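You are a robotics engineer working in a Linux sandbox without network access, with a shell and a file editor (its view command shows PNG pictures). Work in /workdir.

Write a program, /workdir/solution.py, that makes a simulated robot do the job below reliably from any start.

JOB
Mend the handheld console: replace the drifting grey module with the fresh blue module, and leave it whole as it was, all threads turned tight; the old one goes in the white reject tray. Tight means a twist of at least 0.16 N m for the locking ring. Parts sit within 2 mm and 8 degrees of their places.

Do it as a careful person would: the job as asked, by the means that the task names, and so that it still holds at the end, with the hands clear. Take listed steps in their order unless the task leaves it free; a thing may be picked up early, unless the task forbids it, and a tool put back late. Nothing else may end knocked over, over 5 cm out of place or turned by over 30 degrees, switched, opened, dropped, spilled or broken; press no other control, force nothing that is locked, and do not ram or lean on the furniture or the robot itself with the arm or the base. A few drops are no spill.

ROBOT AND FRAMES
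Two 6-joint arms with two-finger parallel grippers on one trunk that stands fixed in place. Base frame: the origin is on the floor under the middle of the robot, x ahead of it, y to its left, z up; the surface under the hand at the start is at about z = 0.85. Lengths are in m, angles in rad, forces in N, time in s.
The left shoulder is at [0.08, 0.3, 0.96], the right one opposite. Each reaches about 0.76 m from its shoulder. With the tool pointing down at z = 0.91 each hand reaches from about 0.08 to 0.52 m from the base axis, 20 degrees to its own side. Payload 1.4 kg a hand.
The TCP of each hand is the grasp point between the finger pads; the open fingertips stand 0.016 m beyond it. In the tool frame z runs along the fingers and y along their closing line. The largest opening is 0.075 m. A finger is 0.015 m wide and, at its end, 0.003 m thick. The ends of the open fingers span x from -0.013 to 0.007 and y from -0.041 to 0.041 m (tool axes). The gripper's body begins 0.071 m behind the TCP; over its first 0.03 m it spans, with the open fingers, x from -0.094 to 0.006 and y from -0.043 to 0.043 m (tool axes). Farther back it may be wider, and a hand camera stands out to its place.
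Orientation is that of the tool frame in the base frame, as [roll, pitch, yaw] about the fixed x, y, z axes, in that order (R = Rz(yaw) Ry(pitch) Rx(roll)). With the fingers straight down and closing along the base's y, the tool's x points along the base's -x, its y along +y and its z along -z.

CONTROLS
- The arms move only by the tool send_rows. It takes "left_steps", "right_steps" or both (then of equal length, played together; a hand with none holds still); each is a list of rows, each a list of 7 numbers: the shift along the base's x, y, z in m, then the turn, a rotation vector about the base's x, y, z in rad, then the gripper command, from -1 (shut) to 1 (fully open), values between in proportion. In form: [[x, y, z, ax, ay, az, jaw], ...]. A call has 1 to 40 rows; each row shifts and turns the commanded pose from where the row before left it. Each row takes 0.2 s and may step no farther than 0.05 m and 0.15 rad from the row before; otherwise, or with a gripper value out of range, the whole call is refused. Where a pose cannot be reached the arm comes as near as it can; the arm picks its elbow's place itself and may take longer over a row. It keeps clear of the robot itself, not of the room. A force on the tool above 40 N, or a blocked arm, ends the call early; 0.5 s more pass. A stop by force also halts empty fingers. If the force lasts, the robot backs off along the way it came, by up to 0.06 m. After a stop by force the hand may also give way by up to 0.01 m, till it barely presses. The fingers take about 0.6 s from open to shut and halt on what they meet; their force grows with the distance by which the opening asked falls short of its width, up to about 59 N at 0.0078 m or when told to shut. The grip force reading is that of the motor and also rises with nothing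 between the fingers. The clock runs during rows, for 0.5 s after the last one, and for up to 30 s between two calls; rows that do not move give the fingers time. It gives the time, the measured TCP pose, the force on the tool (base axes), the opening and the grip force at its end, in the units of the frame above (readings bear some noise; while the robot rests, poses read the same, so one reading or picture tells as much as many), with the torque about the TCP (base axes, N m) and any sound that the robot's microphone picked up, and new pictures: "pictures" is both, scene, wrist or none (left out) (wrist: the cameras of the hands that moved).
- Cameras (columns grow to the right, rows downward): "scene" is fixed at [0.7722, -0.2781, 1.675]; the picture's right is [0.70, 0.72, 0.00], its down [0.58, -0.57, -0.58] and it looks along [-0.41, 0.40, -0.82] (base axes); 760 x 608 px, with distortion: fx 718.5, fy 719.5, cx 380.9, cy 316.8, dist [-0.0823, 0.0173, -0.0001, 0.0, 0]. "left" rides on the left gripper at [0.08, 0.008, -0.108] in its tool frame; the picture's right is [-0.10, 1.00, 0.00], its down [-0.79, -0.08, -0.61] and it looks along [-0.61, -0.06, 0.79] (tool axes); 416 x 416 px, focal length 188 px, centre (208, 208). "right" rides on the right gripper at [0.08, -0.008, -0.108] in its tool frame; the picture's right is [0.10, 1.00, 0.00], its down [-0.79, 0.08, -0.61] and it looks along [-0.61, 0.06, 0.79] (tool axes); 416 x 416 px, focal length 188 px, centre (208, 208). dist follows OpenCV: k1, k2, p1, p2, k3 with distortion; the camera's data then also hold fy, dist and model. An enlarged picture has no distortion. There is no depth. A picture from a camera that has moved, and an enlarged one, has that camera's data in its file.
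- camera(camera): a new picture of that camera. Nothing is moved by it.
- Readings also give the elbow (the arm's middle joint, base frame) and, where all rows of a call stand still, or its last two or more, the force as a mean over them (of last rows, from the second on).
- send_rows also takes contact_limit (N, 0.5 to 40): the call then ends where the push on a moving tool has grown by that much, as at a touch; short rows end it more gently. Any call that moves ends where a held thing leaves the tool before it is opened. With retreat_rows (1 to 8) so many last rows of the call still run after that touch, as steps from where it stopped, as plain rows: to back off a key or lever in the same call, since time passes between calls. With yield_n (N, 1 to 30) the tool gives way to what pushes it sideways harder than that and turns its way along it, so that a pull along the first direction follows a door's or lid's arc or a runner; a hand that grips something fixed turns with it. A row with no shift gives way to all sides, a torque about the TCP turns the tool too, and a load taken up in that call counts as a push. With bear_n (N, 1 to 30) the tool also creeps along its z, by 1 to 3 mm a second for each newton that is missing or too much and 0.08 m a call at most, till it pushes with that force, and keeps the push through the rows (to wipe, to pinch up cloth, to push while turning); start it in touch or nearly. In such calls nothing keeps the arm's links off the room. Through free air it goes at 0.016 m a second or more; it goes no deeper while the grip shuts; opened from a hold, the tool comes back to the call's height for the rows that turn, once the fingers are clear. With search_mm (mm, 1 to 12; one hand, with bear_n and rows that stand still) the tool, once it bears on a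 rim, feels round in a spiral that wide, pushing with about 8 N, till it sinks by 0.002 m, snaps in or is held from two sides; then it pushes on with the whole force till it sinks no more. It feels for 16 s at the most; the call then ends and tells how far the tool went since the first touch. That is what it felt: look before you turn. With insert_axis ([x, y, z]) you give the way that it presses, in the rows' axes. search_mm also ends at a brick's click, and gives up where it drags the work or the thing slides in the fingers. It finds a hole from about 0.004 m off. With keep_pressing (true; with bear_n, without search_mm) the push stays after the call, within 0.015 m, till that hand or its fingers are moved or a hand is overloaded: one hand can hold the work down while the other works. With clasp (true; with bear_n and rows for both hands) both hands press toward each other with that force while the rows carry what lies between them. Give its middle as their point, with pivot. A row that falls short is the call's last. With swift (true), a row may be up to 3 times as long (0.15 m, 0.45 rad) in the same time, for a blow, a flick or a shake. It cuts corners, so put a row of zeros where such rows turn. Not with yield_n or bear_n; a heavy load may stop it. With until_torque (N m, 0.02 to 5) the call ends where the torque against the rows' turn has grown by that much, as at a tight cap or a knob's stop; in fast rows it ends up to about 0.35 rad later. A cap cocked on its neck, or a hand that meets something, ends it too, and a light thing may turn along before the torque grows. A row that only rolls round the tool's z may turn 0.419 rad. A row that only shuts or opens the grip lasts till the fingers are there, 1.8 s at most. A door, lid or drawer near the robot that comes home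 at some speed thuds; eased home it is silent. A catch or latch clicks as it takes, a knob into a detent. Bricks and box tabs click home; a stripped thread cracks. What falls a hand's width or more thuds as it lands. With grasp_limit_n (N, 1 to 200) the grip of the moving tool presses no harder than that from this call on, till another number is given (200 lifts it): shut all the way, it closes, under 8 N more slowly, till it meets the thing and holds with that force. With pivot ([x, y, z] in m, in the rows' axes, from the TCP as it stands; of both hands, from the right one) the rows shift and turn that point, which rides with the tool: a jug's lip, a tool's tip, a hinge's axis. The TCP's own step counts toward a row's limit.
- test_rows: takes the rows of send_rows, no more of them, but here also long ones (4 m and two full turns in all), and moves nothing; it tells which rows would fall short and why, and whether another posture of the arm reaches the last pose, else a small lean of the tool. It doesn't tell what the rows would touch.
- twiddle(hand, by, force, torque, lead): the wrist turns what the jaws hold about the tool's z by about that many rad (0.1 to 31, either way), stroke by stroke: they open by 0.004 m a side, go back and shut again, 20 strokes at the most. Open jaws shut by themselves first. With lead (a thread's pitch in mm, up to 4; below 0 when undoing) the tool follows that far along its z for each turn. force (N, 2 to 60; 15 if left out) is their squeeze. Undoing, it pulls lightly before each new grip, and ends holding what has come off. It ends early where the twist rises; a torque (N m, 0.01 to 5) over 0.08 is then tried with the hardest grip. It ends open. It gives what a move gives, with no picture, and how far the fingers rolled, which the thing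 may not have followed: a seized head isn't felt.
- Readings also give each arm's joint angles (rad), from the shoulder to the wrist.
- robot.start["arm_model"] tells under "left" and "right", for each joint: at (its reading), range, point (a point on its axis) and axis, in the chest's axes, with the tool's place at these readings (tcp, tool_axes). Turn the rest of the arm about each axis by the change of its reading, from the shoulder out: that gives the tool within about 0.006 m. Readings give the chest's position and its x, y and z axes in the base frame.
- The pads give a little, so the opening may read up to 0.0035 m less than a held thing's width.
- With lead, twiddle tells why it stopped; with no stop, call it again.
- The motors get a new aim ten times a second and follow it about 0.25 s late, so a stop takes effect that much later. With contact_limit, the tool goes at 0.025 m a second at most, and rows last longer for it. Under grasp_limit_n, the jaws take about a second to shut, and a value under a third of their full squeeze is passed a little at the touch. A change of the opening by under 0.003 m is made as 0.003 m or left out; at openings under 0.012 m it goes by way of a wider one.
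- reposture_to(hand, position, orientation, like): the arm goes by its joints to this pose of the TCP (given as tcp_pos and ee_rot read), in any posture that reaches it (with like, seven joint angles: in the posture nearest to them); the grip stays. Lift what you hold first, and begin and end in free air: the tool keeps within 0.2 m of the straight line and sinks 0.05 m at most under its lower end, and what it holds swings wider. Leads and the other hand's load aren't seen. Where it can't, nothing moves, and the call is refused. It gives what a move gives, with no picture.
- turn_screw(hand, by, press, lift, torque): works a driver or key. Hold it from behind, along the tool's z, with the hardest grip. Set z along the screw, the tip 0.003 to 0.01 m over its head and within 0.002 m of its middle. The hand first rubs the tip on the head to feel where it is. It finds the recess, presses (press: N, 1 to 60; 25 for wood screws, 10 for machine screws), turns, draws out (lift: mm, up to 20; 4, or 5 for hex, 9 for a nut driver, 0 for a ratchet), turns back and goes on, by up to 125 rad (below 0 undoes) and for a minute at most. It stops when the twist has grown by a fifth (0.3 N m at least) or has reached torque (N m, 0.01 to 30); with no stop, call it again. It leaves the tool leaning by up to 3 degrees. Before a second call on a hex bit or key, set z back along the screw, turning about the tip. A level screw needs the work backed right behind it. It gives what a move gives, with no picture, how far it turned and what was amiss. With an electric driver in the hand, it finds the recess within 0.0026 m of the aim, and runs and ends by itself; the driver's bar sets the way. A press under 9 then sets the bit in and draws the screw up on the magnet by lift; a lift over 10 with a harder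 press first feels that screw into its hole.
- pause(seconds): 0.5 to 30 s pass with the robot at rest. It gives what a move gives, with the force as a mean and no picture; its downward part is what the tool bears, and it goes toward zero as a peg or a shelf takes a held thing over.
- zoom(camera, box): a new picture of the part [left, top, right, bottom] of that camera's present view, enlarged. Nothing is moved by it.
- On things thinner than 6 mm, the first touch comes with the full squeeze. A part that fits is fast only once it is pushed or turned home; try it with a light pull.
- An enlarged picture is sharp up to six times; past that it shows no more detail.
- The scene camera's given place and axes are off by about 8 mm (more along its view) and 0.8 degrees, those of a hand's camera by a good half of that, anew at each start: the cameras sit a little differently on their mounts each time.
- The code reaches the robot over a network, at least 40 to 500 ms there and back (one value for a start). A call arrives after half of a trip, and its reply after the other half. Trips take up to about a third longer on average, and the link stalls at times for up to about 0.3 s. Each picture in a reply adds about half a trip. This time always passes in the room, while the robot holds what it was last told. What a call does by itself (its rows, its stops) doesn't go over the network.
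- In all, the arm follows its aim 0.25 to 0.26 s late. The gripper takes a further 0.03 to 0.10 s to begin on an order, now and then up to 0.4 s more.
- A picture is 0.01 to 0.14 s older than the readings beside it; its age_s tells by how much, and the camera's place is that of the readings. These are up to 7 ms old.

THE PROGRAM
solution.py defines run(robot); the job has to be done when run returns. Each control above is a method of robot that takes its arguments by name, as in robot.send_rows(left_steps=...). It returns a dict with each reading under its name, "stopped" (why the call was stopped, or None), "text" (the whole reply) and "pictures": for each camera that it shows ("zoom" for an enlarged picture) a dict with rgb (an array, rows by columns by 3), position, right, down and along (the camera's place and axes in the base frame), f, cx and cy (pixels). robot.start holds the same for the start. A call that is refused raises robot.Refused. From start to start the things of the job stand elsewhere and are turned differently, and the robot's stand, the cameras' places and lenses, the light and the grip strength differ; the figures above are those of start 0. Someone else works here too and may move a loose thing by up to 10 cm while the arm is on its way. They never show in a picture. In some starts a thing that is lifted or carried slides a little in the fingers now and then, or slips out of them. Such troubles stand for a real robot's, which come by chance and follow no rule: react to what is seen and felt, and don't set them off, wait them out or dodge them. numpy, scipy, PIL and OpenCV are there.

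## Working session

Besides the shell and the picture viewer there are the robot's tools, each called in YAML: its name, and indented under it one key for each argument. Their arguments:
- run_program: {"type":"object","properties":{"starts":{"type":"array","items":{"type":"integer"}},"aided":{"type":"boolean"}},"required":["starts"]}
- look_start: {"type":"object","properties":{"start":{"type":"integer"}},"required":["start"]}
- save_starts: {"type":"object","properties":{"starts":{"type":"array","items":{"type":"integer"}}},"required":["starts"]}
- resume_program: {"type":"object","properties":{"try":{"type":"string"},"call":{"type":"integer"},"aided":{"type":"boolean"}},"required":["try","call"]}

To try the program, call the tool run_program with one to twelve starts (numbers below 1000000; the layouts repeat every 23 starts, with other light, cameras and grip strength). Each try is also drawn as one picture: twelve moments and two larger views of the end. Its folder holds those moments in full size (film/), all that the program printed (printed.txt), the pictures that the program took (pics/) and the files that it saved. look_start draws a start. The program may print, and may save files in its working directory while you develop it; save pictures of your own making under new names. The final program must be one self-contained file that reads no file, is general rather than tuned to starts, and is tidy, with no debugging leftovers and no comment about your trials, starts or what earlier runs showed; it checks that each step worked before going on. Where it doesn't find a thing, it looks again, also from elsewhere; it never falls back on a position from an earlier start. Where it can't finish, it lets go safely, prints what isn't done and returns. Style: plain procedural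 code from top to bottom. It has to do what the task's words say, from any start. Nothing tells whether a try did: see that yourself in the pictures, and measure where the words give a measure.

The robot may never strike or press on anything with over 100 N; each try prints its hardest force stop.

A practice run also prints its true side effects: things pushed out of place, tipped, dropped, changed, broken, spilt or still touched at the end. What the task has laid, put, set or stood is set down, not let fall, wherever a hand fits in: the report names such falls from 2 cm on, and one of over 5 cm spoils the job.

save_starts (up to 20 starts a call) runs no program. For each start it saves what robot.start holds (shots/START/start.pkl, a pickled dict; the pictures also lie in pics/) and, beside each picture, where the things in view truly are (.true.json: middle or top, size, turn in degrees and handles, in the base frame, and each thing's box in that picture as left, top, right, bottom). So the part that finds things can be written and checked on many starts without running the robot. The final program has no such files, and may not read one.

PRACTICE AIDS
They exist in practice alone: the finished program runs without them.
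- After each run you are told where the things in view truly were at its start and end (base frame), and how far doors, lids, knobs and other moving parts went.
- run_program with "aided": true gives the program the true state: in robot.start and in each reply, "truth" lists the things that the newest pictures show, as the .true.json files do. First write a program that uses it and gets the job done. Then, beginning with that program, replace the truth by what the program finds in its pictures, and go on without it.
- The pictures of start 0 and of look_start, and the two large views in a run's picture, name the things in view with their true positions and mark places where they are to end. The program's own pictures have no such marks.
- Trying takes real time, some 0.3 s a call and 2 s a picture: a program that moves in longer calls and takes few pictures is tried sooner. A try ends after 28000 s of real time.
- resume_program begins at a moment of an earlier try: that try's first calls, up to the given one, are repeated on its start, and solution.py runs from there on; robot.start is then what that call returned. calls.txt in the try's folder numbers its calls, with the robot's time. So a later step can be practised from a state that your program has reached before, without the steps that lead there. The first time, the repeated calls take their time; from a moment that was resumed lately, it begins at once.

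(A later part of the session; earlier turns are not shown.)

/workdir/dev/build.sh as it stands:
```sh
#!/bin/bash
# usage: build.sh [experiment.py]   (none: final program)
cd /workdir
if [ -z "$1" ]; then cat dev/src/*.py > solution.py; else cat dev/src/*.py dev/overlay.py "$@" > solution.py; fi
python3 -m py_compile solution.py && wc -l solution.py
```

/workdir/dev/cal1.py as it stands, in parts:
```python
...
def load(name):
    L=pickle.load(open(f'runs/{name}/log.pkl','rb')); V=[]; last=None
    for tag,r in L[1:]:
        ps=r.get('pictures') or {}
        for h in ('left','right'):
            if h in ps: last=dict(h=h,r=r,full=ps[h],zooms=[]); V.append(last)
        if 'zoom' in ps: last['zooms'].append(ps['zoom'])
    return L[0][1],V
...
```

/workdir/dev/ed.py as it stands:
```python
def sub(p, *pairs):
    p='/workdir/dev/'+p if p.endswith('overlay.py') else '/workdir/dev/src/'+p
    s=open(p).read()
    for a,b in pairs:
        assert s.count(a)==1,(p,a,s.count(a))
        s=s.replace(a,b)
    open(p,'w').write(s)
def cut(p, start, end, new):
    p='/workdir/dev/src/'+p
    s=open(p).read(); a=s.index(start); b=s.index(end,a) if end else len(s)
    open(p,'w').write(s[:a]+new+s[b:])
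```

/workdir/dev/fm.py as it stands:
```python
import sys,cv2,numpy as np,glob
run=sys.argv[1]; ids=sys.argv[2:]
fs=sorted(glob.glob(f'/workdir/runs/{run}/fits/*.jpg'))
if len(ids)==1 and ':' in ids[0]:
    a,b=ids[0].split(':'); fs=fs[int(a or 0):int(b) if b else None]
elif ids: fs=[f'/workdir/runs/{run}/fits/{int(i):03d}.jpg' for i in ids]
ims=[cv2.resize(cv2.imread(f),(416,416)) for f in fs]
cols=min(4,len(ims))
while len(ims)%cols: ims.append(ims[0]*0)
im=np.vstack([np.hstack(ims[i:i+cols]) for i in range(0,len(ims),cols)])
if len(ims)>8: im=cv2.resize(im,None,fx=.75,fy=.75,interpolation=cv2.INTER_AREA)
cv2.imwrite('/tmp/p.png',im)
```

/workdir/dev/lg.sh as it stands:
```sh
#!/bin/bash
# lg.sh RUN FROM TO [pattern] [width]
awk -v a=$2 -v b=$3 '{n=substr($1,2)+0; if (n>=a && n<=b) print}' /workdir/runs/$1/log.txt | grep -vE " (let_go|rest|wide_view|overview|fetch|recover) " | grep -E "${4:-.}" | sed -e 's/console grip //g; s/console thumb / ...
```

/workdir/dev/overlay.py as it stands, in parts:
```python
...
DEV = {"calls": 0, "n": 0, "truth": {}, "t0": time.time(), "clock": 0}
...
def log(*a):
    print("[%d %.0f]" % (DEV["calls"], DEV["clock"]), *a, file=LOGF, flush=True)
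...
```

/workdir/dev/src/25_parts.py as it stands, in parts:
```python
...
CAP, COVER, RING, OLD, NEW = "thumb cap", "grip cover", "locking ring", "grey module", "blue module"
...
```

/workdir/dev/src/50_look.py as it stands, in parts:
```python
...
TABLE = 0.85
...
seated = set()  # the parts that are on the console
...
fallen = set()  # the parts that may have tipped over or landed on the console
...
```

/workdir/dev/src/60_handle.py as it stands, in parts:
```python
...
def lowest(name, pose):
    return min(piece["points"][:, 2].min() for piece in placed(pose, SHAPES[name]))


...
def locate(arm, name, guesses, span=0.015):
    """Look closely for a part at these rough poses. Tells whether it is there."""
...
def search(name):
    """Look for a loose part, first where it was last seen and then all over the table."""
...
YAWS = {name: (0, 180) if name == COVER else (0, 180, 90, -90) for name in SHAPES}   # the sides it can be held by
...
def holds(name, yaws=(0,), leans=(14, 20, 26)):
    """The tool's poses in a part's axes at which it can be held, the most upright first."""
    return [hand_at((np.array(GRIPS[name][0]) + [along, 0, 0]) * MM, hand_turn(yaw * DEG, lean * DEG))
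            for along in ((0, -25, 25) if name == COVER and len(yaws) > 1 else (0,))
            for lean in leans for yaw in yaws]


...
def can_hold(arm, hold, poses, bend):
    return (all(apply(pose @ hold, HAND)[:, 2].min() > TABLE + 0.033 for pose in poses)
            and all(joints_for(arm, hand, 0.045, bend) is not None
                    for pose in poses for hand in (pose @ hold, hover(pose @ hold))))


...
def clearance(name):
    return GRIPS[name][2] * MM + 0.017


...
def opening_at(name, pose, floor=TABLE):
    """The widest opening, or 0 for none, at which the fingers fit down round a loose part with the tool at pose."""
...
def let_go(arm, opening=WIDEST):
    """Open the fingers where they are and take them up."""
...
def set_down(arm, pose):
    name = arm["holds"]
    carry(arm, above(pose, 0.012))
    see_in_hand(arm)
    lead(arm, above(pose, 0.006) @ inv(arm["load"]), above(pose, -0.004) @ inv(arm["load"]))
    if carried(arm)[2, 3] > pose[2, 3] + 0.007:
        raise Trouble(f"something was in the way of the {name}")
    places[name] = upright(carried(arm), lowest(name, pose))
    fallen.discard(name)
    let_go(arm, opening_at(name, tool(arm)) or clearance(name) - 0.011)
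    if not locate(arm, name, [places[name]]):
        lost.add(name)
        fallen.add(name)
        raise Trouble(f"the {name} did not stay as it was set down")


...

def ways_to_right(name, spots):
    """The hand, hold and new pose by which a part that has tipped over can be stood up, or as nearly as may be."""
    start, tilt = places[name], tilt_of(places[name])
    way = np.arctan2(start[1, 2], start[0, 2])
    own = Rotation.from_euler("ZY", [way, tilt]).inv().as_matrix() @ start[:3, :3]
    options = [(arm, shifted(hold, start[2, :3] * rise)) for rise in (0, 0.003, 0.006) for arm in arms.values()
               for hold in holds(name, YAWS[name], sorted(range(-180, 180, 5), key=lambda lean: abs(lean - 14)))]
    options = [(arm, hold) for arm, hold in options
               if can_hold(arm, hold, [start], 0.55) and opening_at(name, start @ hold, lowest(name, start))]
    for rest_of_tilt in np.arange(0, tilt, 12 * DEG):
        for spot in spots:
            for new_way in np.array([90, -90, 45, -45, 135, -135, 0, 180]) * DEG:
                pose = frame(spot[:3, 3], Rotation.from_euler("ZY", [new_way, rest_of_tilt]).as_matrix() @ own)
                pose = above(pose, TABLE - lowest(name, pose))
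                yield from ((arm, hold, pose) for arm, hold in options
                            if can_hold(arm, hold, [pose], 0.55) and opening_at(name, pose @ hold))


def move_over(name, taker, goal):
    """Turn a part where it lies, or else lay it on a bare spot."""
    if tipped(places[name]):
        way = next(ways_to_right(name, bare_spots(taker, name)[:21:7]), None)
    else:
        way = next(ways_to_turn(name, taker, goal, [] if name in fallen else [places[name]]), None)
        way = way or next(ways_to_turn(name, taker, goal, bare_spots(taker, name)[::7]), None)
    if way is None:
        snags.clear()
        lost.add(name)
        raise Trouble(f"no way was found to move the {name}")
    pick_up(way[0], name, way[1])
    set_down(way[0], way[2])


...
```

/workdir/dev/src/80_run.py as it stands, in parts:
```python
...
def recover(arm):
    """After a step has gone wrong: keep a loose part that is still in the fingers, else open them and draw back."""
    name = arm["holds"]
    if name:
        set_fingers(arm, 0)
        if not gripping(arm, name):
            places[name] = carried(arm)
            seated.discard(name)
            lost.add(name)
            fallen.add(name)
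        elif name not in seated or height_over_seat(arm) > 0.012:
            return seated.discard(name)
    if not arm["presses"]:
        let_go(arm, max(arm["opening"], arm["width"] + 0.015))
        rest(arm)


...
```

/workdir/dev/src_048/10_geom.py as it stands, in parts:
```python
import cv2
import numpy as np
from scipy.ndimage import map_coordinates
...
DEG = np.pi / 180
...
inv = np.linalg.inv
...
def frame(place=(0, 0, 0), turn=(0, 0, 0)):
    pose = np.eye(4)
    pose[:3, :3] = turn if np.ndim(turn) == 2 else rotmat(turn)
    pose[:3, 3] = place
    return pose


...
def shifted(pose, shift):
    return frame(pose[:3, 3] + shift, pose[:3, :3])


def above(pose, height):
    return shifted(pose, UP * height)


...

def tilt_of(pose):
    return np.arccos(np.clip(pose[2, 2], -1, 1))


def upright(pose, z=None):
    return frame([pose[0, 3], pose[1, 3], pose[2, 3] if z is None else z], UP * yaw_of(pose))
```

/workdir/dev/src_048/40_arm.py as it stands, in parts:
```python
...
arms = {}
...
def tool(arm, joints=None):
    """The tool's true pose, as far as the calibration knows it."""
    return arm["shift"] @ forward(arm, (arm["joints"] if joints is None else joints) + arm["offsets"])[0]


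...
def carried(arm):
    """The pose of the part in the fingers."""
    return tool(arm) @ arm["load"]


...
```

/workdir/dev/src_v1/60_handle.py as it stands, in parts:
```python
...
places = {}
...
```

```bash
cd /workdir; dev/lg.sh 051_start13 44 356 "FORCED|TROUBLE|locate|see_in|set_down|STEP" 230 | cut -c1-200 | head -70
```

```text
[45 99] FORCED DROP thumb cap row 7 of 19 [('cap', [0.48, 0.213, 0.858], -57.0, 64)]
[45 99] !! TROUBLE in carry : dropped | blue module [379, 277, 861] y89.0 t0; cover [470, 161, 874] y-90.0 t0; cap [480, 213, 858] y-57.0 t64; console [470, 70, 873] y-90.0 t0; locking ring [482, 161,
[51 108] locate thumb cap False (491.6 277.3 897.1 | -0.1 1.4 -0.3) | cap [480, 213, 858] y-57.0 t64
[52 108] locate thumb cap False (491.6 277.3 897.1 | -0.1 1.4 -0.3) | cap [480, 213, 858] y-57.0 t64
[53 108] locate thumb cap False (491.6 277.3 897.1 | -0.1 1.4 -0.3) | cap [480, 213, 858] y-57.0 t64
[54 108] locate thumb cap False (491.6 277.3 897.1 | -0.1 1.4 -0.3) | cap [480, 213, 858] y-57.0 t64
[55 108] locate thumb cap False (491.6 277.3 897.1 | -0.1 1.4 -0.3) | cap [480, 213, 858] y-57.0 t64
[56 108] locate thumb cap False (491.6 277.3 897.1 | -0.1 1.4 -0.3) | cap [480, 213, 858] y-57.0 t64
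[57 108] locate thumb cap False (491.6 277.3 897.1 | -0.1 1.4 -0.3) | cap [480, 213, 858] y-57.0 t64
[63 131] locate thumb cap True (483.9 217.9 857.6 | 5.3 62.3 -97.3) | cap [480, 213, 858] y-57.0 t64
[67 143] locate thumb cap True (486.1 219.5 856.5 | -0.9 63.5 -101.4) | cap [480, 213, 858] y-57.0 t64
[72 154] see_in_hand True l pads [483.8 205.6 879.6] w 10.6 F -0.2 part (486.1 218.0 870.5 | -2.8 65.8 -103.6) hold (-3.2 -0.1 15.2 | 0.1 57.2 -178.9) | cap [480, 212, 872] y-43.0 t66
[74 162] see_in_hand True l pads [497.4 372.6 878.7] w 10.6 F -0.2 part (497.0 369.1 863.2 | 1.5 24.3 93.0) hold (-3.3 -0.1 15.6 | 0.1 57.5 -178.6) | cap [494, 373, 869] y129.0 t25
[78 168] locate thumb cap False (494.9 369.8 850.0 | 0.0 0.0 92.7) | cap [473, 376, 858] y27.0 t66
[78 168] !! TROUBLE in set_down : the thumb cap did not stay as it was set down | blue module [379, 277, 861] y89.0 t0; cover [470, 161, 874] y-90.0 t0; cap [473, 376, 858] y27.0 t66; console [470, 70
[85 181] locate thumb cap True (482.1 370.6 857.2 | 4.7 63.3 129.9) | cap [473, 376, 858] y27.0 t66
[89 191] locate thumb cap True (481.2 373.3 855.0 | 12.2 58.7 135.7) | cap [473, 376, 858] y27.0 t66
[92 200] !! TROUBLE in take_hold : the fingers did not shut on the thumb cap | blue module [379, 277, 861] y89.0 t0(old); cover [470, 161, 874] y-90.0 t0(old); cap [473, 376, 858] y27.0 t66(old); cons
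[100 214] locate thumb cap True (495.6 354.8 857.9 | 3.4 73.0 -3.2) | cap [500, 352, 858] y-128.0 t66
[104 223] locate thumb cap True (496.5 353.1 856.9 | 0.6 68.0 -6.5) | cap [500, 352, 858] y-128.0 t66
[109 234] see_in_hand True l pads [510.6 351.2 875.5] w 10.6 F -2.6 part (495.4 353.2 870.7 | 2.9 67.3 -4.7) hold (1.5 0.1 16.0 | -2.3 -74.1 1.5) | cap [500, 351, 874] y-128.0 t66
[111 241] see_in_hand True l pads [495. 420.8 877.3] w 10.6 F 0.5 part (495.0 410.0 865.3 | 1.5 35.3 91.8) hold (1.9 0.1 16.1 | -2.5 -73.6 1.6) | cap [490, 418, 871] y-49.0 t35
[115 247] locate thumb cap False (496.3 409.9 850.0 | 0.0 0.0 91.0) | cap [491, 421, 858] y-29.0 t66
[115 247] !! TROUBLE in set_down : the thumb cap did not stay as it was set down | blue module [379, 277, 861] y89.0 t0; cover [470, 161, 874] y-90.0 t0; cap [491, 421, 858] y-29.0 t66; console [470, 
[122 258] locate thumb cap True (495.7 414.5 857.7 | -0.6 60.8 96.4) | cap [491, 421, 858] y-29.0 t66
[126 269] locate thumb cap True (495.4 414.5 856.7 | 5.8 58.6 98.5) | cap [491, 421, 858] y-29.0 t66; 
[133 282] see_in_hand True l pads [494.2 428.9 878.5] w 10.5 F -0.6 part (495.0 413.4 869.0 | 5.2 60.4 98.8) hold (-0.6 -0.0 18.2 | 1.3 -52.0 -1.0) | cap [491, 420, 871] y-27.0 t66; 
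[135 287] see_in_hand True l pads [495.7 363.7 882.5] w 10.5 F -1.1 part (495.6 360.0 864.8 | 0.2 12.4 89.9) hold (-0.2 -0.0 18.1 | 1.1 -52.3 -1.1) | cap [491, 364, 872] y-56.0 t18; 
[139 292] locate thumb cap False (497.1 362.9 850.0 | 0.0 0.0 89.3) | cap [474, 370, 858] y-158.0 t66; 
[139 292] !! TROUBLE in set_down : the thumb cap did not stay as it was set down | blue module [379, 277, 861] y89.0 t0; cover [470, 161, 874] y-90.0 t0; cap [474, 370, 858] y-158.0 t66; console [470,
[146 304] locate thumb cap True (482.3 364.0 857.4 | 0.6 62.9 120.2) | cap [474, 370, 858] y-158.0 t66; 
[150 315] locate thumb cap True (481.2 365.8 854.5 | 3.3 59.0 119.9) | cap [474, 370, 858] y-158.0 t66; 
[155 325] see_in_hand True l pads [475.2 378.3 875.9] w 10.9 F -0.2 part (482.4 365.6 867.9 | 2.0 57.8 121.2) hold (1.0 0.1 16.6 | 2.6 -33.9 -1.8) | cap [475, 371, 873] y-154.0 t65; 
[157 331] see_in_hand True l pads [525.7 381.6 881. ] w 10.9 F -2.0 part (525.8 380.9 864.3 | 0.3 -0.2 90.6) hold (0.7 0.2 16.7 | 2.6 -33.6 -2.3) | cap [521, 380, 873] y172.0 t7; 
[161 336] locate thumb cap True (526.6 378.3 851.6 | 0.0 0.0 89.6) | cap [522, 378, 859] y172.0 t0; 
[161 336] set_down (526.8 380.1 850.0 | -0.0 0.0 90.3)
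[163 342] locate thumb cap True (525.5 380.2 852.5 | 0.0 0.0 -0.3) | cap [522, 378, 859] y172.0 t0; 
[168 352] see_in_hand True l pads [525.3 378.1 883.1] w 10.6 F -0.2 part (525.5 377.7 865.8 | -1.2 -2.2 -0.3) hold (0.5 0.1 17.3 | 0.9 -11.6 -0.3) | cap [522, 376, 873] y169.0 t1; 
[170 354] see_in_hand True l pads [526.7 381.8 878.9] w 10.6 F -0.5 part (526.5 381.8 861.4 | 0.1 -0.4 -0.1) hold (0.3 0.1 17.5 | 1.0 -11.3 -0.4) | cap [523, 382, 869] y169.0 t2; 
[174 360] locate thumb cap True (524.2 381.6 852.4 | 0.0 0.0 -0.8) | cap [520, 381, 859] y169.0 t0; 
[174 360] set_down (525.5 380.2 852.5 | 0.0 0.0 -0.3)
[174 360] ==== STEP 2 take off the grip cover | blue module [379, 277, 861] y89.0 t0; cover [470, 161, 874] y-90.0 t0; cap [520, 381, 859] y169.0 t0; console [470, 70, 873] y-90.0 t0(old); locking rin
[188 393] see_in_hand True l pads [486.9 478.4 875. ] w 52.9 F 0.8 part (499.2 477.7 863.3 | -0.0 -0.8 -0.6) hold (-12.2 0.5 11.9 | -0.1 -13.1 0.2) | cover [481, 477, 873] y-91.0 t1
[192 399] locate grip cover True (499.3 480.3 849.7 | 0.0 0.0 -0.0) | cover [481, 478, 860] y-90.0 t0
[192 399] set_down (498.9 480.2 850.0 | 0.0 0.0 -0.1)
[192 399] ==== STEP 3 take off the locking ring | blue module [379, 277, 861] y89.0 t0; cover [481, 478, 860] y-90.0 t0; cap [520, 381, 859] y169.0 t0; console [470, 70, 873] y-90.0 t0; locking ring [
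[241 510] FORCED DROP locking ring row 7 of 20 [('locking ring', [0.451, 0.197, 0.869], -104.0, 146)]
[241 510] !! TROUBLE in carry : dropped | blue module [379, 277, 861] y89.0 t0; cover [481, 478, 860] y-90.0 t0; cap [520, 381, 859] y169.0 t0; console [469, 70, 873] y-89.0 t0; locking ring [451, 197
[248 519] locate locking ring False (446.7 270.2 893.4 | 0.4 3.2 16.3) | locking ring [451, 198, 869] y-104.0 t146
[249 519] locate locking ring False (446.7 270.2 893.4 | 0.4 3.2 16.3) | locking ring [451, 198, 869] y-104.0 t147
[255 534] locate locking ring False (446.7 270.2 893.4 | 0.4 3.2 16.3) | locking ring [451, 198, 869] y-104.0 t146
[256 534] locate locking ring False (446.7 270.2 893.4 | 0.4 3.2 16.3) | locking ring [451, 198, 869] y-104.0 t146
[259 540] locate locking ring False (446.7 270.2 893.4 | 0.4 3.2 16.3) | locking ring [451, 198, 869] y-104.0 t146
[260 540] locate locking ring False (446.7 270.2 893.4 | 0.4 3.2 16.3) | locking ring [451, 198, 869] y-104.0 t146
[263 545] locate locking ring False (446.7 270.2 893.4 | 0.4 3.2 16.3) | locking ring [451, 198, 869] y-104.0 t146
[264 545] locate locking ring False (446.7 270.2 893.4 | 0.4 3.2 16.3) | locking ring [451, 198, 869] y-104.0 t146
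[267 551] locate locking ring False (446.7 270.2 893.4 | 0.4 3.2 16.3) | locking ring [451, 198, 869] y-104.0 t146
[268 551] locate locking ring False (446.7 270.2 893.4 | 0.4 3.2 16.3) | locking ring [451, 198, 869] y-104.0 t146
[272 560] locate locking ring False (446.7 270.2 893.4 | 0.4 3.2 16.3) | locking ring [451, 198, 869] y-104.0 t146
[275 564] locate locking ring False (446.7 270.2 893.4 | 0.4 3.2 16.3) | locking ring [451, 198, 869] y-104.0 t146
[276 564] locate locking ring False (446.7 270.2 893.4 | 0.4 3.2 16.3) | locking ring [451, 198, 869] y-104.0 t146
[279 570] locate locking ring False (446.7 270.2 893.4 | 0.4 3.2 16.3) | locking ring [451, 198, 869] y-104.0 t146
[282 575] locate locking ring False (446.7 270.2 893.4 | 0.4 3.2 16.3) | locking ring [451, 198, 869] y-104.0 t146
[283 575] locate locking ring False (446.7 270.2 893.4 | 0.4 3.2 16.3) | locking ring [451, 198, 869] y-104.0 t146
[287 584] locate locking ring True (469.5 210.7 852.3 | 2.0 35.9 95.7) | locking ring [451, 198, 869] y-104.0 t146
[291 594] locate locking ring True (454.8 195.3 862.5 | 4.8 32.8 99.1) | locking ring [451, 198, 869] y-104.0 t146
[296 601] see_in_hand True l pads [455.7 203.2 891.2] w 43.5 F 0.1 part (455.9 195.0 878.3 | 5.9 32.1 99.4) hold (0.0 0.4 15.2 | -1.5 -14.1 -0.1) | locking ring [451, 197, 885] y-104.0 t147
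[298 606] see_in_hand True l pads [415.4 379.5 874.9] w 43.5 F -0.9 part (415.6 379.4 859.4 | 0.6 0.6 92.7) hold (-0.1 0.4 15.4 | -1.6 -14.6 -0.2) | locking ring [411, 378, 867] y-107.0 t179
[302 612] locate locking ring True (414.0 380.9 851.3 | 0.0 0.0 93.3) | locking ring [409, 379, 858] y-107.0 t180
[302 612] set_down (416.3 380.4 850.0 | 0.0 0.0 92.7)
```

```bash
cd /workdir; cat > /tmp/e.py <<'E'
import sys; sys.path.insert(0,'/workdir/dev')
from ed import *
cut('60_handle.py','def ways_to_right','def move_over','''def ways_to_tilt(name, start, spots, tilts):
    """The hand, hold and new pose by which a part that has tipped over can be laid at one of these tilts."""
    way = np.arctan2(start[1, 2], start[0, 2])
    own = Rotation.from_euler("ZY", [way, tilt_of(start)]).inv().as_matrix() @ start[:3, :3]
    options = [(arm, shifted(hold, start[2, :3] * rise)) for rise in (0, 0.003, 0.006) for arm in arms.values()
               for hold in holds(name, YAWS[name], sorted(range(-180, 180, 5), key=lambda lean: abs(lean - 14)))]
    options = [(arm, hold) for arm, hold in options
               if can_hold(arm, hold, [start], 0.55) and opening_at(name, start @ hold, lowest(name, start))]
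    for tilt, spot, new_way in product(tilts, spots, (90, -90, 45, -45, 135, -135, 0, 180)):
        pose = frame(spot[:3, 3], Rotation.from_euler("ZY", [new_way * DEG, tilt]).as_matrix() @ own)
        pose = above(pose, TABLE - lowest(name, pose))
        for arm, hold in options:
            if can_hold(arm, hold, [pose], 0.55) and opening_at(name, pose @ hold):
                yield arm, hold, pose
                break


def ways_to_right(name, spots):
    """The ways to stand a part up, and then those to lay it so that it can be stood up from there."""
    steady = np.array([0] if name == CAP else [0, 12, 24, 36]) * DEG
    yield from ways_to_tilt(name, places[name], spots, steady)
    for way in ways_to_tilt(name, places[name], spots, [tilt_of(places[name])]):
        if any(ways_to_tilt(name, way[2], spots, steady)):
            yield way


''')
sub('10_geom.py',('import cv2\n','from itertools import product\n\nimport cv2\n'))
sub('60_handle.py',('''    places[name] = upright(carried(arm), lowest(name, pose))
    fallen.discard(name)
    let_go(arm, opening_at(name, tool(arm)) or clearance(name) - 0.011)
    if not locate(arm, name, [places[name]]):
''','''    places[name] = upright(carried(arm), lowest(name, pose))
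    fallen.discard(name)
    let_go(arm, opening_at(name, tool(arm)) or clearance(name) - 0.011)
    if tilt_of(pose) > 40 * DEG or not locate(arm, name, [places[name]]):
'''))
E
python3 /tmp/e.py; cat > /tmp/t.py <<'E'
exec(open('/workdir/dev/w.py').read())
import time
d=pickle.load(open('/workdir/runs/051_start1/cp_1.pkl','rb'))
arms.update(d['arms']); places.update(d['world']['places']); seated.update((COVER,RING,OLD))
sp=[frame([0.489,0.322,TABLE]),frame([0.44,0.342,TABLE]),frame([0.47,0.36,TABLE])]
for name,tilt in ((CAP,66),(OLD,100)):
  if name==OLD: seated.clear(); sp=[frame([0.36,0.0,TABLE]),frame([0.36,0.03,TABLE]),frame([0.34,-0.03,TABLE])]
  for w in range(0,360,30):
    p=frame([0.45,0.22,TABLE],Rotation.from_euler("ZY",[w,tilt],degrees=True).as_matrix()); p=above(p,TABLE-lowest(name,p))
    places[name]=p; t=time.time()
    way=next(ways_to_right(name,sp),None)
    print(name,w,None if way is None else (way[0]['name'],round(tilt_of(way[2])/DEG),round(np.arctan2(way[2][1,2],way[2][0,2])/DEG), round(np.arccos(-(p@way[1])[2,2])/DEG), round(np.arccos(-(way[2]@way[1])[2,2])/DEG)),round(time.time()-t,1))
  del places[name]
E
python3 /tmp/t.py
```

```text
thumb cap 0 ('left', 66, 90, 1, 1) 3.0
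thumb cap 30 ('left', 66, 90, 6, 6) 2.7
thumb cap 60 ('left', 0, 174, 21, 45) 1.0
thumb cap 90 ('left', 0, 56, 26, 40) 1.0
thumb cap 120 ('left', 0, 106, 46, 20) 1.0
thumb cap 150 ('left', 0, 55, 46, 20) 1.0
thumb cap 180 ('left', 0, 90, 46, 20) 0.9
thumb cap 210 ('left', 0, 39, 46, 20) 0.8
thumb cap 240 ('left', 0, -77, 26, 40) 0.9
thumb cap 270 ('left', 0, 56, 26, 40) 1.0
thumb cap 300 ('left', 66, 90, 11, 11) 2.7
thumb cap 330 ('left', 66, 90, 6, 6) 3.0/tmp/t.py:12: RuntimeWarning: invalid value encountered in arccos
  print(name,w,None if way is None else (way[0]['name'],round(tilt_of(way[2])/DEG),round(np.arctan2(way[2][1,2],way[2][0,2])/DEG), round(np.arccos(-(p@way[1])[2,2])/DEG), round(np.arccos(-(way[2]@way[1])[2,2])/DEG)),round(time.time()-t,1))
Traceback (most recent call last):
  File "/tmp/t.py", line 12, in <module>
    print(name,w,None if way is None else (way[0]['name'],round(tilt_of(way[2])/DEG),round(np.arctan2(way[2][1,2],way[2][0,2])/DEG), round(np.arccos(-(p@way[1])[2,2])/DEG), round(np.arccos(-(way[2]@way[1])[2,2])/DEG)),round(time.time()-t,1))
                                                                                                                                                                             ~~~~~^^^^^^^^^^^^^^^^^^^^^^^^^^^^^^^^^^^^^^
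ValueError: cannot convert float NaN to integer
```

```bash
cd /workdir; cat > /tmp/e.py <<'E'
import sys; sys.path.insert(0,'/workdir/dev')
from ed import *
sub('60_handle.py',('''    places[name] = upright(carried(arm), lowest(name, pose))
    fallen.discard(name)
    let_go(arm, opening_at(name, tool(arm)) or clearance(name) - 0.011)
    if tilt_of(pose) > 40 * DEG or not locate(arm, name, [places[name]]):
''','''    places[name] = carried(arm)
    if tilt_of(pose) < 40 * DEG:
        places[name] = upright(carried(arm), lowest(name, pose))
        fallen.discard(name)
    let_go(arm, opening_at(name, tool(arm)) or clearance(name) - 0.011)
    if not locate(arm, name, [places[name]]):
'''))
sub('10_geom.py',('''def tilt_of(pose):
    return np.arccos(np.clip(pose[2, 2], -1, 1))''','''def tilt_of(pose):
    return np.arccos(np.clip(pose[2, 2], -1, 1))'''))
E
python3 /tmp/e.py; sed -i 's/np.arccos(-(p@way\[1\])\[2,2\])/np.arccos(min(1,-(p@way[1])[2,2]))/; s/np.arccos(-(way\[2\]@way\[1\])\[2,2\])/np.arccos(min(1,-(way[2]@way[1])[2,2]))/; s/((CAP,66),(OLD,100))/((OLD,100),)/' /tmp/t.py; python3 /tmp/t.py
```

```text
grey module 0 ('left', 100, -90, 0, 0) 2.5
grey module 30 ('left', 100, -90, 0, 0) 2.4
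grey module 60 ('left', 36, -90, 20, 44) 1.0
grey module 90 ('left', 24, -90, 30, 46) 1.0
grey module 120 ('left', 24, 45, 45, 31) 1.0
grey module 150 ('left', 24, 45, 45, 31) 1.0
grey module 180 ('left', 24, 45, 45, 31) 0.9
grey module 210 ('left', 24, 45, 45, 31) 0.9
grey module 240 ('left', 24, -90, 30, 46) 1.0
grey module 270 ('left', 24, -90, 30, 46) 0.9
grey module 300 ('left', 100, -90, 0, 0) 2.6
grey module 330 ('left', 100, -90, 0, 0) 2.8
```

```bash
cd /workdir; cat > dev/z1.py <<'E'
DROPS = {1: 0.42, 4: 0.35}
STOP = 6
DEV["keep"] = True
E
dev/build.sh dev/drop.py dev/z1.py
```

```text
1723 solution.py
```

run_program:
  starts: [1,9,13]
  aided: true

```text
start 1: the program ran to its end; ended at 489 s after 214 calls; force stops 0; side effects: none; picture: runs/052_start1/film.png
truly, at the start (base frame, m): fresh blue module middle [0.372, 0.084, 0.861], turned 9.0 degrees; console grip cover middle [0.47, 0.111, 0.874], turned -90.0 degrees; console thumb cap middle [0.482, 0.111, 0.887], turned -90.0 degrees; white reject tray top [0.46, -0.185, 0.854], turned -90.0 degrees; spares tray middle [0.46, 0.225, 0.853], turned -90.0 degrees; white reject tray middle [0.46, -0.185, 0.853], turned -90.0 degrees; board brush middle [0.645, -0.2, 0.867], turned -10.0 degrees; rubber stamp middle [0.665, 0.335, 0.889], turned -90.0 degrees; repair ticket middle [0.637, 0.45, 0.85], turned -90.0 degrees; sponge middle [0.65, 0.17, 0.866]; handheld console middle [0.47, 0.02, 0.873], turned -90.0 degrees; flux-stained main board middle [0.663, -0.05, 0.854], turned -90.0 degrees; ink pad middle [0.75, 0.445, 0.858], turned -90.0 degrees; scrap tray middle [0.77, 0.25, 0.867], turned -90.0 degrees; new joystick module middle [0.746, 0.16, 0.863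], turned -90.0 degrees; worn joystick module middle [0.773, 0.272, 0.863], turned -90.0 degrees
truly, at the end (base frame, m): fresh blue module middle [0.372, 0.084, 0.861], turned 9.0 degrees; locking ring middle [0.412, 0.328, 0.858], turned -34.0 degrees; console grip cover middle [0.473, 0.426, 0.86], turned -90.0 degrees; console thumb cap middle [0.491, 0.316, 0.859], turned -102.0 degrees; drifting grey module middle [0.462, -0.185, 0.865], turned -89.0 degrees; white reject tray top [0.46, -0.185, 0.854], turned -90.0 degrees; white reject tray middle [0.46, -0.185, 0.853], turned -90.0 degrees; spares tray middle [0.462, 0.224, 0.853], turned -90.0 degrees; handheld console middle [0.469, 0.02, 0.873], turned -90.0 degrees; board brush middle [0.645, -0.2, 0.867], turned -10.0 degrees; flux-stained main board middle [0.663, -0.05, 0.854], turned -90.0 degrees; rubber stamp middle [0.665, 0.335, 0.889], turned -90.0 degrees; repair ticket middle [0.637, 0.45, 0.85], turned -90.0 degrees; sponge middle [0.65, 0.17, 0.866]; board tray middle [0.705, -0.05, 0.856], turned -90.0 degrees; unsoldered main board middle [0.751, -0.05, 0.854], turned -90.0 degrees
clock 488 calls 214 cpu 79 ["[('thumb cap', 0.42, [484, 191, 862], 66)]", 'dropped@44', "[('grey module', 0.35, [476, 100, 880], 0)]", 'dropped@159']

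start 9: the program ran to its end; ended at 562 s after 323 calls; force stops 0; side effects: none; picture: runs/052_start9/film.png
truly, at the start (base frame, m): fresh blue module middle [0.508, 0.242, 0.861], turned 58.0 degrees; console grip cover middle [0.42, 0.061, 0.874], turned -90.0 degrees; console thumb cap middle [0.432, 0.061, 0.887], turned -90.0 degrees; white reject tray top [0.41, -0.235, 0.854], turned -90.0 degrees; white reject tray middle [0.41, -0.235, 0.853], turned -90.0 degrees; spares tray middle [0.41, 0.175, 0.853], turned -90.0 degrees; board brush middle [0.595, -0.25, 0.867], turned -10.0 degrees; repair ticket middle [0.587, 0.4, 0.85], turned -90.0 degrees; rubber stamp middle [0.615, 0.285, 0.889], turned -90.0 degrees; handheld console middle [0.42, -0.03, 0.873], turned -90.0 degrees; sponge middle [0.6, 0.12, 0.866]; flux-stained main board middle [0.613, -0.1, 0.854], turned -90.0 degrees; ink pad middle [0.7, 0.395, 0.858], turned -90.0 degrees; board tray middle [0.655, -0.1, 0.856], turned -90.0 degrees; scrap tray middle [0.72, 0.2, 0.867], turned -90.0 degrees; new joystick module middle [0.696, 0.11, 0.863], turned -90.0 degrees
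truly, at the end (base frame, m): fresh blue module middle [0.508, 0.242, 0.861], turned 58.0 degrees; locking ring middle [0.363, 0.276, 0.858], turned 55.0 degrees; console grip cover middle [0.427, 0.376, 0.86], turned -91.0 degrees; console thumb cap middle [0.435, 0.098, 0.859], turned 88.0 degrees; drifting grey module middle [0.411, -0.234, 0.865], turned -90.0 degrees; white reject tray top [0.41, -0.235, 0.854], turned -90.0 degrees; white reject tray middle [0.41, -0.235, 0.853], turned -90.0 degrees; spares tray middle [0.41, 0.175, 0.853], turned -90.0 degrees; handheld console middle [0.419, -0.031, 0.873], turned -89.0 degrees; board brush middle [0.595, -0.25, 0.867], turned -10.0 degrees; repair ticket middle [0.587, 0.4, 0.85], turned -90.0 degrees; rubber stamp middle [0.615, 0.285, 0.889], turned -90.0 degrees; flux-stained main board middle [0.613, -0.1, 0.854], turned -90.0 degrees; sponge middle [0.6, 0.12, 0.866]; board tray middle [0.655, -0.1, 0.856], turned -90.0 degrees; ink pad middle [0.7, 0.395, 0.858], turned -90.0 degrees
truly, parts that move: bench scale tare button slides from 0 (shut) to 2 (open) mm: -0 at the start, -0 to -0 on the way, -0 at the end
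clock 562 calls 323 cpu 154 ["[('thumb cap', 0.42, [435, 101, 862], 155)]", 'dropped@44', 'the thumb cap was not found@120', "[('grey module', 0.35, [420, 51, 880], 0)]", 'dropped@279']

start 13: the program ran to its end; ended at 280 s after 134 calls; force stops 0; side effects: none; picture: runs/052_start13/film.png
truly, at the start (base frame, m): fresh blue module middle [0.379, 0.277, 0.861], turned 89.0 degrees; console grip cover middle [0.47, 0.161, 0.874], turned -90.0 degrees; console thumb cap middle [0.482, 0.161, 0.887], turned -90.0 degrees; white reject tray top [0.46, -0.135, 0.854], turned -90.0 degrees; spares tray middle [0.46, 0.275, 0.853], turned -90.0 degrees; white reject tray middle [0.46, -0.135, 0.853], turned -90.0 degrees; handheld console middle [0.47, 0.07, 0.873], turned -90.0 degrees; sponge middle [0.65, 0.22, 0.866]; rubber stamp middle [0.665, 0.385, 0.889], turned -90.0 degrees; board brush middle [0.645, -0.15, 0.867], turned -10.0 degrees; repair ticket middle [0.637, 0.5, 0.85], turned -90.0 degrees; new joystick module middle [0.746, 0.21, 0.863], turned -90.0 degrees; new joystick module middle [0.746, 0.172, 0.863], turned -90.0 degrees; scrap tray middle [0.77, 0.3, 0.867], turned -90.0 degrees; new joystick module middle [0.746, 0.134, 0.863], turned -90.0 degrees; ink pad middle [0.75, 0.495, 0.858], turned -90.0 degrees
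truly, at the end (base frame, m): fresh blue module middle [0.379, 0.277, 0.861], turned 89.0 degrees; locking ring middle [0.482, 0.161, 0.872], turned -90.0 degrees; console grip cover middle [0.47, 0.161, 0.874], turned -90.0 degrees; console thumb cap middle [0.487, 0.22, 0.858], turned -135.0 degrees; drifting grey module middle [0.482, 0.16, 0.875], turned -90.0 degrees; white reject tray top [0.46, -0.135, 0.854], turned -90.0 degrees; spares tray middle [0.46, 0.275, 0.853], turned -90.0 degrees; white reject tray middle [0.46, -0.135, 0.853], turned -90.0 degrees; handheld console middle [0.47, 0.07, 0.873], turned -90.0 degrees; sponge middle [0.65, 0.22, 0.866]; rubber stamp middle [0.665, 0.385, 0.889], turned -90.0 degrees; board brush middle [0.645, -0.15, 0.867], turned -10.0 degrees; repair ticket middle [0.637, 0.5, 0.85], turned -90.0 degrees; new joystick module middle [0.746, 0.21, 0.863], turned -90.0 degrees; scrap tray middle [0.77, 0.3, 0.867], turned -90.0 degrees; ink pad middle [0.75, 0.495, 0.858], turned -90.0 degrees
Stopped because no way was found to move the thumb cap. Not done: take off the thumb cap; take off the grip cover; take off the locking ring; take off the grey module; put the grey module in the reject tray; put on the blue module; put on the locking ring; tighten the locking ring; put on the grip cover; put on the thumb cap
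clock 280 calls 134 cpu 43 ["[('thumb cap', 0.42, [487, 220, 858], 64)]", 'dropped@44', 'the thumb cap was not where it had been@67', 'the thumb cap was not where it had been@78', 'the thumb cap was not where it had been@89', 'the thumb cap was not where it had been@100', 'the thumb cap was not where it had been@111', 'the thumb cap was not where it had been@122', 'no way was found to move the thumb cap@131']
```

```bash
cd /workdir; dev/lg.sh 052_start13 44 134 "FORCED|TROUBLE|locate.*True|rec#" 170 | head -40; dev/lg.sh 052_start9 44 200 "FORCED|TROUBLE|locate.*True|STEP|set_down" 170 | head
```

```text
[44 97] FORCED DROP thumb cap row 7 of 19 [('cap', [0.487, 0.22, 0.858], -135.0, 64)]
[44 97] !! TROUBLE in carry : dropped | blue module [379, 277, 861] y89.0 t0; cover [470, 161, 874] y-90.0 t0; cap [487, 220, 858] y-135.0 t64; console [470, 70, 873] y-9
[51 108] rec#15 thumbcap q=0.78 (490.8 230.9 857.1 | -2.2 61.7 -96.3) d(7.5 8.5 7.0 | 49.7 47.5 -84.7)
[52 108] rec#16 thumbcap q=0.67 (384.6 272.9 872.1 | 2.7 46.4 143.1) d(-5.2 -13.2 22.0 | -55.8 22.1 132.1)
[53 108] rec#17 thumbcap q=0.58 (626.1 258.1 851.7 | 2.9 32.2 -169.8) d(31.3 9.9 1.6 | 47.8 0.0 -164.2)
[54 108] rec#18 thumbcap q=0.50 (597.3 208.2 889.1 | -2.8 67.2 -135.1) d(-7.4 -16.2 38.9 | 75.4 34.5 -114.5)
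[55 108] rec#19 thumbcap q=0.67 (517.8 159.3 866.6 | 0.0 43.2 0.8) d(12.7 12.6 16.4 | -0.3 43.2 0.7)
[56 108] rec#20 thumbcap q=0.55 (457.5 138.9 853.5 | 6.7 49.0 51.2) d(-7.9 -5.9 3.3 | -15.9 48.2 45.1)
[57 108] rec#21 thumbcap q=0.41 (495.3 259.4 853.7 | 0.2 49.5 0.3) d(-36.1 -10.3 3.6 | 0.1 49.5 0.2)
[63 132] rec#22 thumbcap q=0.89 (489.1 225.7 857.1 | -1.4 61.9 -97.2) d(8.1 14.1 7.0 | 50.9 46.7 -85.9)
[63 132] locate thumb cap True (489.1 225.7 857.1 | -1.4 61.9 -97.2) | cap [487, 220, 858] y-135.0 t64
[67 145] rec#23 thumbcap q=0.59 (491.0 226.3 856.2 | -1.8 64.0 -94.4) d(1.9 0.5 -0.9 | 2.2 -0.0 3.2)
[67 145] !! TROUBLE in move_over : the thumb cap was not where it had been | blue module [379, 277, 861] y89.0 t0; cover [470, 161, 874] y-90.0 t0; cap [487, 220, 858] y-
[74 157] rec#24 thumbcap q=0.91 (491.3 228.6 856.1 | 3.9 58.8 -92.3) d(8.0 6.5 5.9 | 49.9 42.5 -85.2)
[74 157] locate thumb cap True (491.3 228.6 856.1 | 3.9 58.8 -92.3) | cap [487, 220, 858] y-135.0 t64
[78 168] rec#25 thumbcap q=0.33 (491.1 223.9 856.1 | 7.4 60.2 -90.2) d(-0.2 -4.7 0.1 | 1.4 -1.8 -0.9)
[78 168] !! TROUBLE in move_over : the thumb cap was not where it had been | blue module [379, 277, 861] y89.0 t0; cover [470, 161, 874] y-90.0 t0; cap [487, 220, 858] y-
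[85 180] rec#26 thumbcap q=0.89 (491.3 229.1 856.3 | 2.0 58.9 -94.3) d(8.0 9.0 6.1 | 49.6 43.2 -86.1)
[85 180] locate thumb cap True (491.3 229.1 856.3 | 2.0 58.9 -94.3) | cap [487, 220, 858] y-135.0 t64
[89 191] rec#27 thumbcap q=0.36 (490.8 225.0 856.1 | 4.8 61.1 -91.9) d(-0.5 -4.2 -0.1 | 2.1 -1.5 0.0)
[89 191] !! TROUBLE in move_over : the thumb cap was not where it had been | blue module [379, 277, 861] y89.0 t0; cover [470, 161, 874] y-90.0 t0; cap [487, 220, 858] y-
[96 202] rec#28 thumbcap q=0.94 (491.2 229.3 856.2 | 3.3 58.7 -92.6) d(7.9 9.1 6.0 | 49.5 42.7 -85.2)
[96 202] locate thumb cap True (491.2 229.3 856.2 | 3.3 58.7 -92.6) | cap [487, 220, 858] y-135.0 t64
[100 213] rec#29 thumbcap q=0.36 (491.0 224.0 856.2 | 11.1 60.4 -85.9) d(-0.2 -5.3 0.0 | 1.8 -3.9 -0.0)
[100 213] !! TROUBLE in move_over : the thumb cap was not where it had been | blue module [379, 277, 861] y89.0 t0; cover [470, 161, 874] y-90.0 t0; cap [487, 220, 858] y
[107 224] rec#30 thumbcap q=0.86 (490.7 229.1 856.5 | 3.7 58.7 -92.3) d(7.5 7.0 6.4 | 49.7 42.5 -85.2)
[107 224] locate thumb cap True (490.7 229.1 856.5 | 3.7 58.7 -92.3) | cap [487, 220, 858] y-135.0 t64
[111 236] rec#31 thumbcap q=0.37 (491.6 223.8 856.7 | 7.7 60.3 -89.5) d(0.8 -5.3 0.2 | 1.6 -2.0 -0.6)
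[111 236] !! TROUBLE in move_over : the thumb cap was not where it had been | blue module [379, 277, 861] y89.0 t0; cover [470, 161, 874] y-90.0 t0; cap [487, 220, 858] y
[118 247] rec#32 thumbcap q=0.90 (490.9 228.6 856.2 | 2.6 58.8 -93.7) d(7.7 6.4 6.0 | 49.7 42.9 -85.8)
[118 247] locate thumb cap True (490.9 228.6 856.2 | 2.6 58.8 -93.7) | cap [487, 220, 858] y-135.0 t64
[122 258] rec#33 thumbcap q=0.34 (490.7 224.1 856.6 | 4.1 61.5 -92.8) d(-0.2 -4.5 0.4 | 2.6 -0.9 -0.4)
[122 258] !! TROUBLE in move_over : the thumb cap was not where it had been | blue module [379, 277, 861] y89.0 t0; cover [470, 161, 874] y-90.0 t0; cap [487, 220, 858] y
[129 269] rec#34 thumbcap q=0.91 (490.5 228.3 857.2 | -11.4 58.4 -109.7) d(7.2 8.2 7.1 | 47.2 47.7 -93.0)
[129 269] locate thumb cap True (490.5 228.3 857.2 | -11.4 58.4 -109.7) | cap [487, 220, 858] y-135.0 t64
[131 273] !! TROUBLE in move_over : no way was found to move the thumb cap | blue module [379, 277, 861] y89.0 t0; cover [470, 161, 874] y-90.0 t0; cap [487, 220, 858] y-
[44 86] FORCED DROP thumb cap row 7 of 19 [('cap', [0.435, 0.101, 0.862], 90.0, 155)]
[44 86] !! TROUBLE in carry : dropped | blue module [508, 242, 861] y58.0 t0; cover [420, 61, 874] y-90.0 t0; cap [435, 101, 862] y90.0 t155; console [420, -30, 873] y-90
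[120 190] !! TROUBLE in search : the thumb cap was not found | blue module [508, 242, 861] y58.0 t0; cover [420, 61, 874] y-90.0 t0; cap [435, 101, 862] y90.0 t156; conso
[187 240] locate thumb cap True (551.0 -130.8 849.9 | 0.0 0.0 -0.3) | cap [435, 101, 862] y90.0 t156(old)
[187 240] ==== STEP 2 take off the grip cover | blue module [508, 242, 861] y58.0 t0; cover [420, 61, 874] y-90.0 t0; cap [435, 101, 862] y90.0 t156(old); console [420, -
```

```bash
cd /workdir; python3 dev/fm.py 052_start13 15 22 23 24 25 27
```

```text
(no output)
```

View /tmp/p.png

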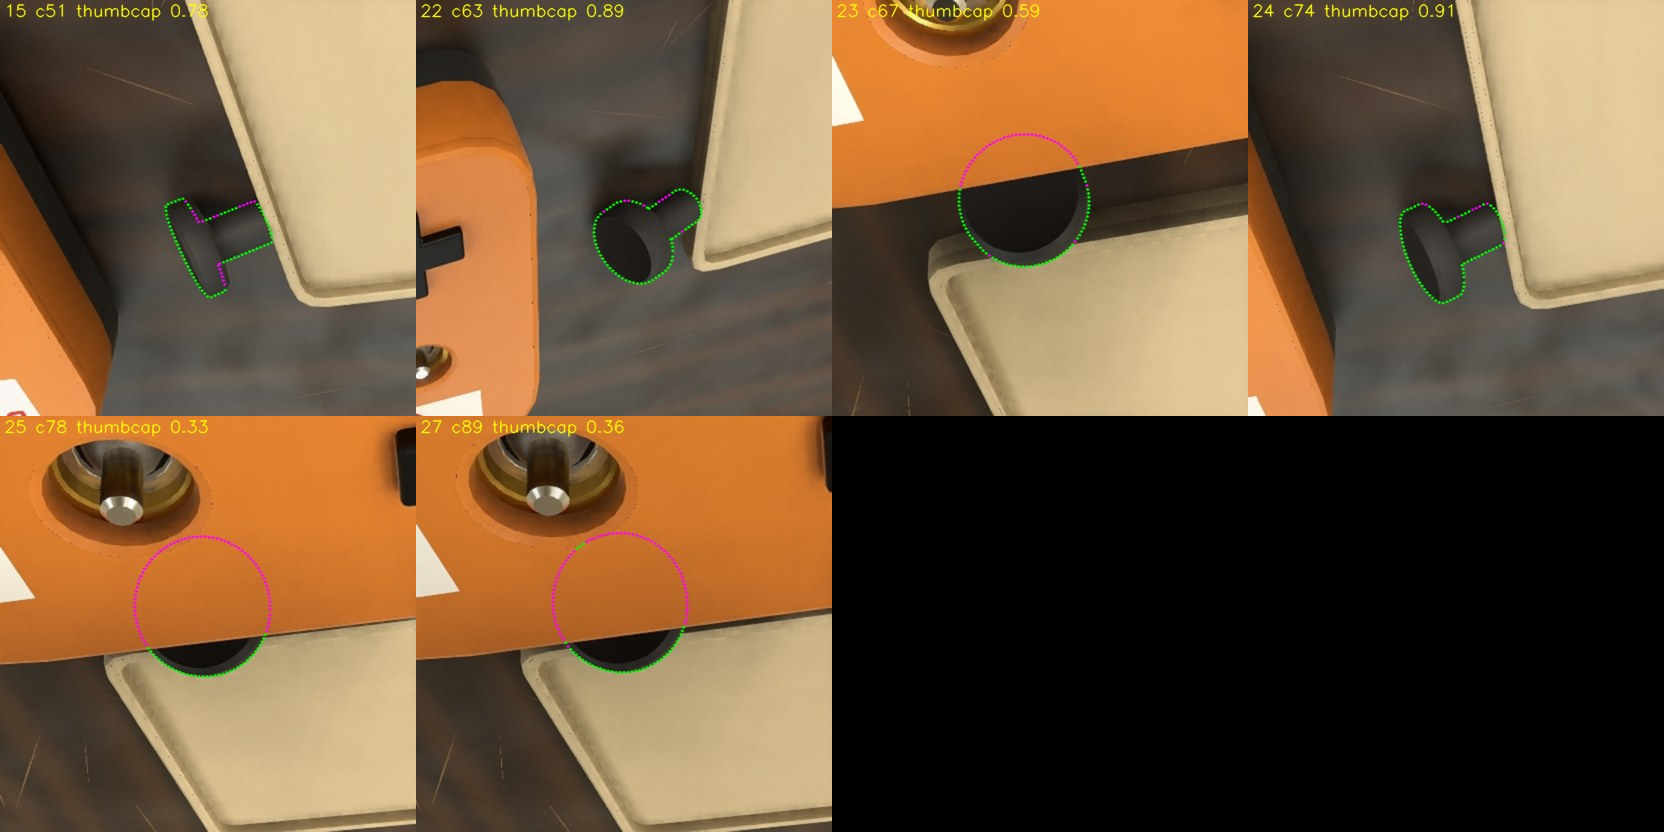

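```bash
cd /workdir; grep -E "rec#.*thumbcap" runs/052_start9/log.txt | awk '{print $1,$3,$5,$6,$7,$8}' | sort -k3 -r | head -8; grep -n "locate thumb cap True" -B1 runs/052_start9/log.txt | cut -c1-200
```

```text
[61 rec#21 q=0.79 (435.9 102.3 856.4
[50 rec#15 q=0.78 (433.6 99.5 855.9
[52 rec#17 q=0.65 (448.0 61.4 866.4
[110 rec#55 q=0.64 (408.4 35.5 853.5
[187 rec#109 q=0.62 (551.0 -130.8 849.9
[106 rec#51 q=0.62 (421.2 104.0 850.4
[71 rec#29 q=0.62 (404.4 112.9 871.5
[119 rec#61 q=0.60 (511.7 115.3 888.0
340-[187 240]   rec#109 thumbcap q=0.62 (551.0 -130.8 849.9 | -0.0 0.1 -0.3) d(13.0 25.2 -0.1 | -0.0 0.1 -0.3)
341:[187 240] locate thumb cap True (551.0 -130.8 849.9 | 0.0 0.0 -0.3) | console thumb cap [435, 101, 862] y90.0 t156(old)
```

```bash
cd /workdir; cat > /tmp/s3.py <<'E'
import re,glob,collections,numpy as np
Q=collections.defaultdict(list)
for f in sorted(glob.glob('/workdir/runs/04[2-8]_*/log.txt')):
    L=open(f).read().split('\n')
    for i,l in enumerate(L):
        m=re.search(r'locate (.+?) (True|False)',l)
        if m:
            q=re.search(r'q=([\d.]+)',L[i-1])
            srch=' search ' in L[i+1] or ' hints ' in L[i-2] or 'locate' in L[i-2]
            if q: Q[(m[1],m[2],srch)].append((float(q[1]),f.split('/')[-2]))
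for k,v in sorted(Q.items()):
    v.sort(); print(k,len(v),[x[0] for x in (v[:8] if k[1]=='True' else v[-8:])], v[0][1] if k[1]=='True' else v[-1][1])
E
python3 /tmp/s3.py
```

```text
('blue module', 'False', False) 2 [0.05, 0.14] 048_start30
('blue module', 'True', False) 69 [0.77, 0.83, 0.86, 0.87, 0.87, 0.87, 0.87, 0.87] 043_start2
('blue module', 'True', True) 39 [0.72, 0.87, 0.88, 0.89, 0.9, 0.9, 0.9, 0.9] 043_start2
('grey module', 'False', False) 2 [0.22, 0.24] 043_start4
('grey module', 'True', False) 152 [0.77, 0.78, 0.82, 0.85, 0.87, 0.87, 0.88, 0.88] 042_start5
('grey module', 'True', True) 3 [0.9, 0.91, 0.94] 043_start4
('grip cover', 'True', False) 74 [0.93, 0.98, 0.99, 0.99, 0.99, 0.99, 0.99, 0.99] 044_start10
('locking ring', 'False', False) 4 [0.0, 0.02, 0.04, 0.11] 042_start5
('locking ring', 'False', True) 116 [0.31, 0.32, 0.34, 0.34, 0.38, 0.4, 0.42, 0.44] 045_start8
('locking ring', 'True', False) 80 [0.76, 0.77, 0.77, 0.78, 0.79, 0.79, 0.8, 0.8] 042_start2
('locking ring', 'True', True) 2 [0.84, 0.88] 047_start24
('thumb cap', 'False', False) 1 [0.12] 048_start32
('thumb cap', 'True', False) 74 [0.88, 0.88, 0.92, 0.92, 0.93, 0.94, 0.94, 0.94] 043_start5
('thumb cap', 'True', True) 1 [0.63] 048_start32
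```

```bash
cd /workdir; grep -E "thumb ?cap" runs/048_start32/log.txt | grep -E "rec#|locate|hints" | cut -c1-220 | tail -8; grep -E "rec#.*bluemodule" runs/043_start2/log.txt | cut -c1-150 | head -3
```

```text
[49 97] locate thumb cap True (428.7 271.9 849.6 | 0.0 0.0 -0.1) | console thumb cap [444, 269, 859] y-90.0 t0
[308 560]   rec#51 thumbcap q=0.12 (412.6 283.0 849.4 | 0.0 -0.0 -0.6) d(-16.1 11.1 -0.2 | 0.0 -0.0 0.1)
[308 560] locate thumb cap False (428.7 271.9 849.6 | 0.0 0.0 -0.7) | console thumb cap [408, 316, 859] y-93.0 t0
[313 567] hints thumb cap [[0.532, -0.122, 0.86], [0.53, -0.022, 0.86], [0.576, 0.004, 0.86], [0.536, 0.008, 0.86], [0.378, 0.104, 0.86], [0.4, 0.106, 0.86], [0.53, 0.132, 0.86], [0.524, 0.162, 0.86], [0.55, 0.182, 0.86]
[314 567]   rec#52 thumbcap q=0.63 (395.8 319.1 849.0 | 0.0 -0.1 -0.2) d(7.8 -0.9 -1.0 | 0.0 -0.1 -0.2)
[314 567] locate thumb cap True (395.8 319.1 849.0 | 0.0 0.0 -0.2) | console thumb cap [408, 316, 859] y-93.0 t0
[316 570]   rec#53 thumbcap q=0.88 (392.5 319.4 850.0 | 0.5 -0.3 -1.0) d(-3.4 0.4 1.0 | 0.5 -0.3 -0.3)
[316 570] locate thumb cap True (392.5 319.4 850.0 | 0.0 0.0 -1.0) | console thumb cap [408, 316, 859] y-93.0 t0
[153 298]   rec#34 bluemodule q=0.72 (456.5 319.3 850.2 | -0.2 0.1 -152.2) d(-0.8 7.6 0.2 | 0.0 0.2 -152.2)
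[158 311]   rec#35 bluemodule q=0.77 (455.8 319.1 850.2 | -0.4 0.2 -151.8) d(-0.7 -0.2 -0.1 | 0.4 0.0 0.5)
[169 330]   rec#38 bluemodule q=0.87 (391.7 17.4 852.1 | -0.4 -0.3 29.6) d(0.0 0.7 0.4 | -0.3 -0.4 0.1)
```

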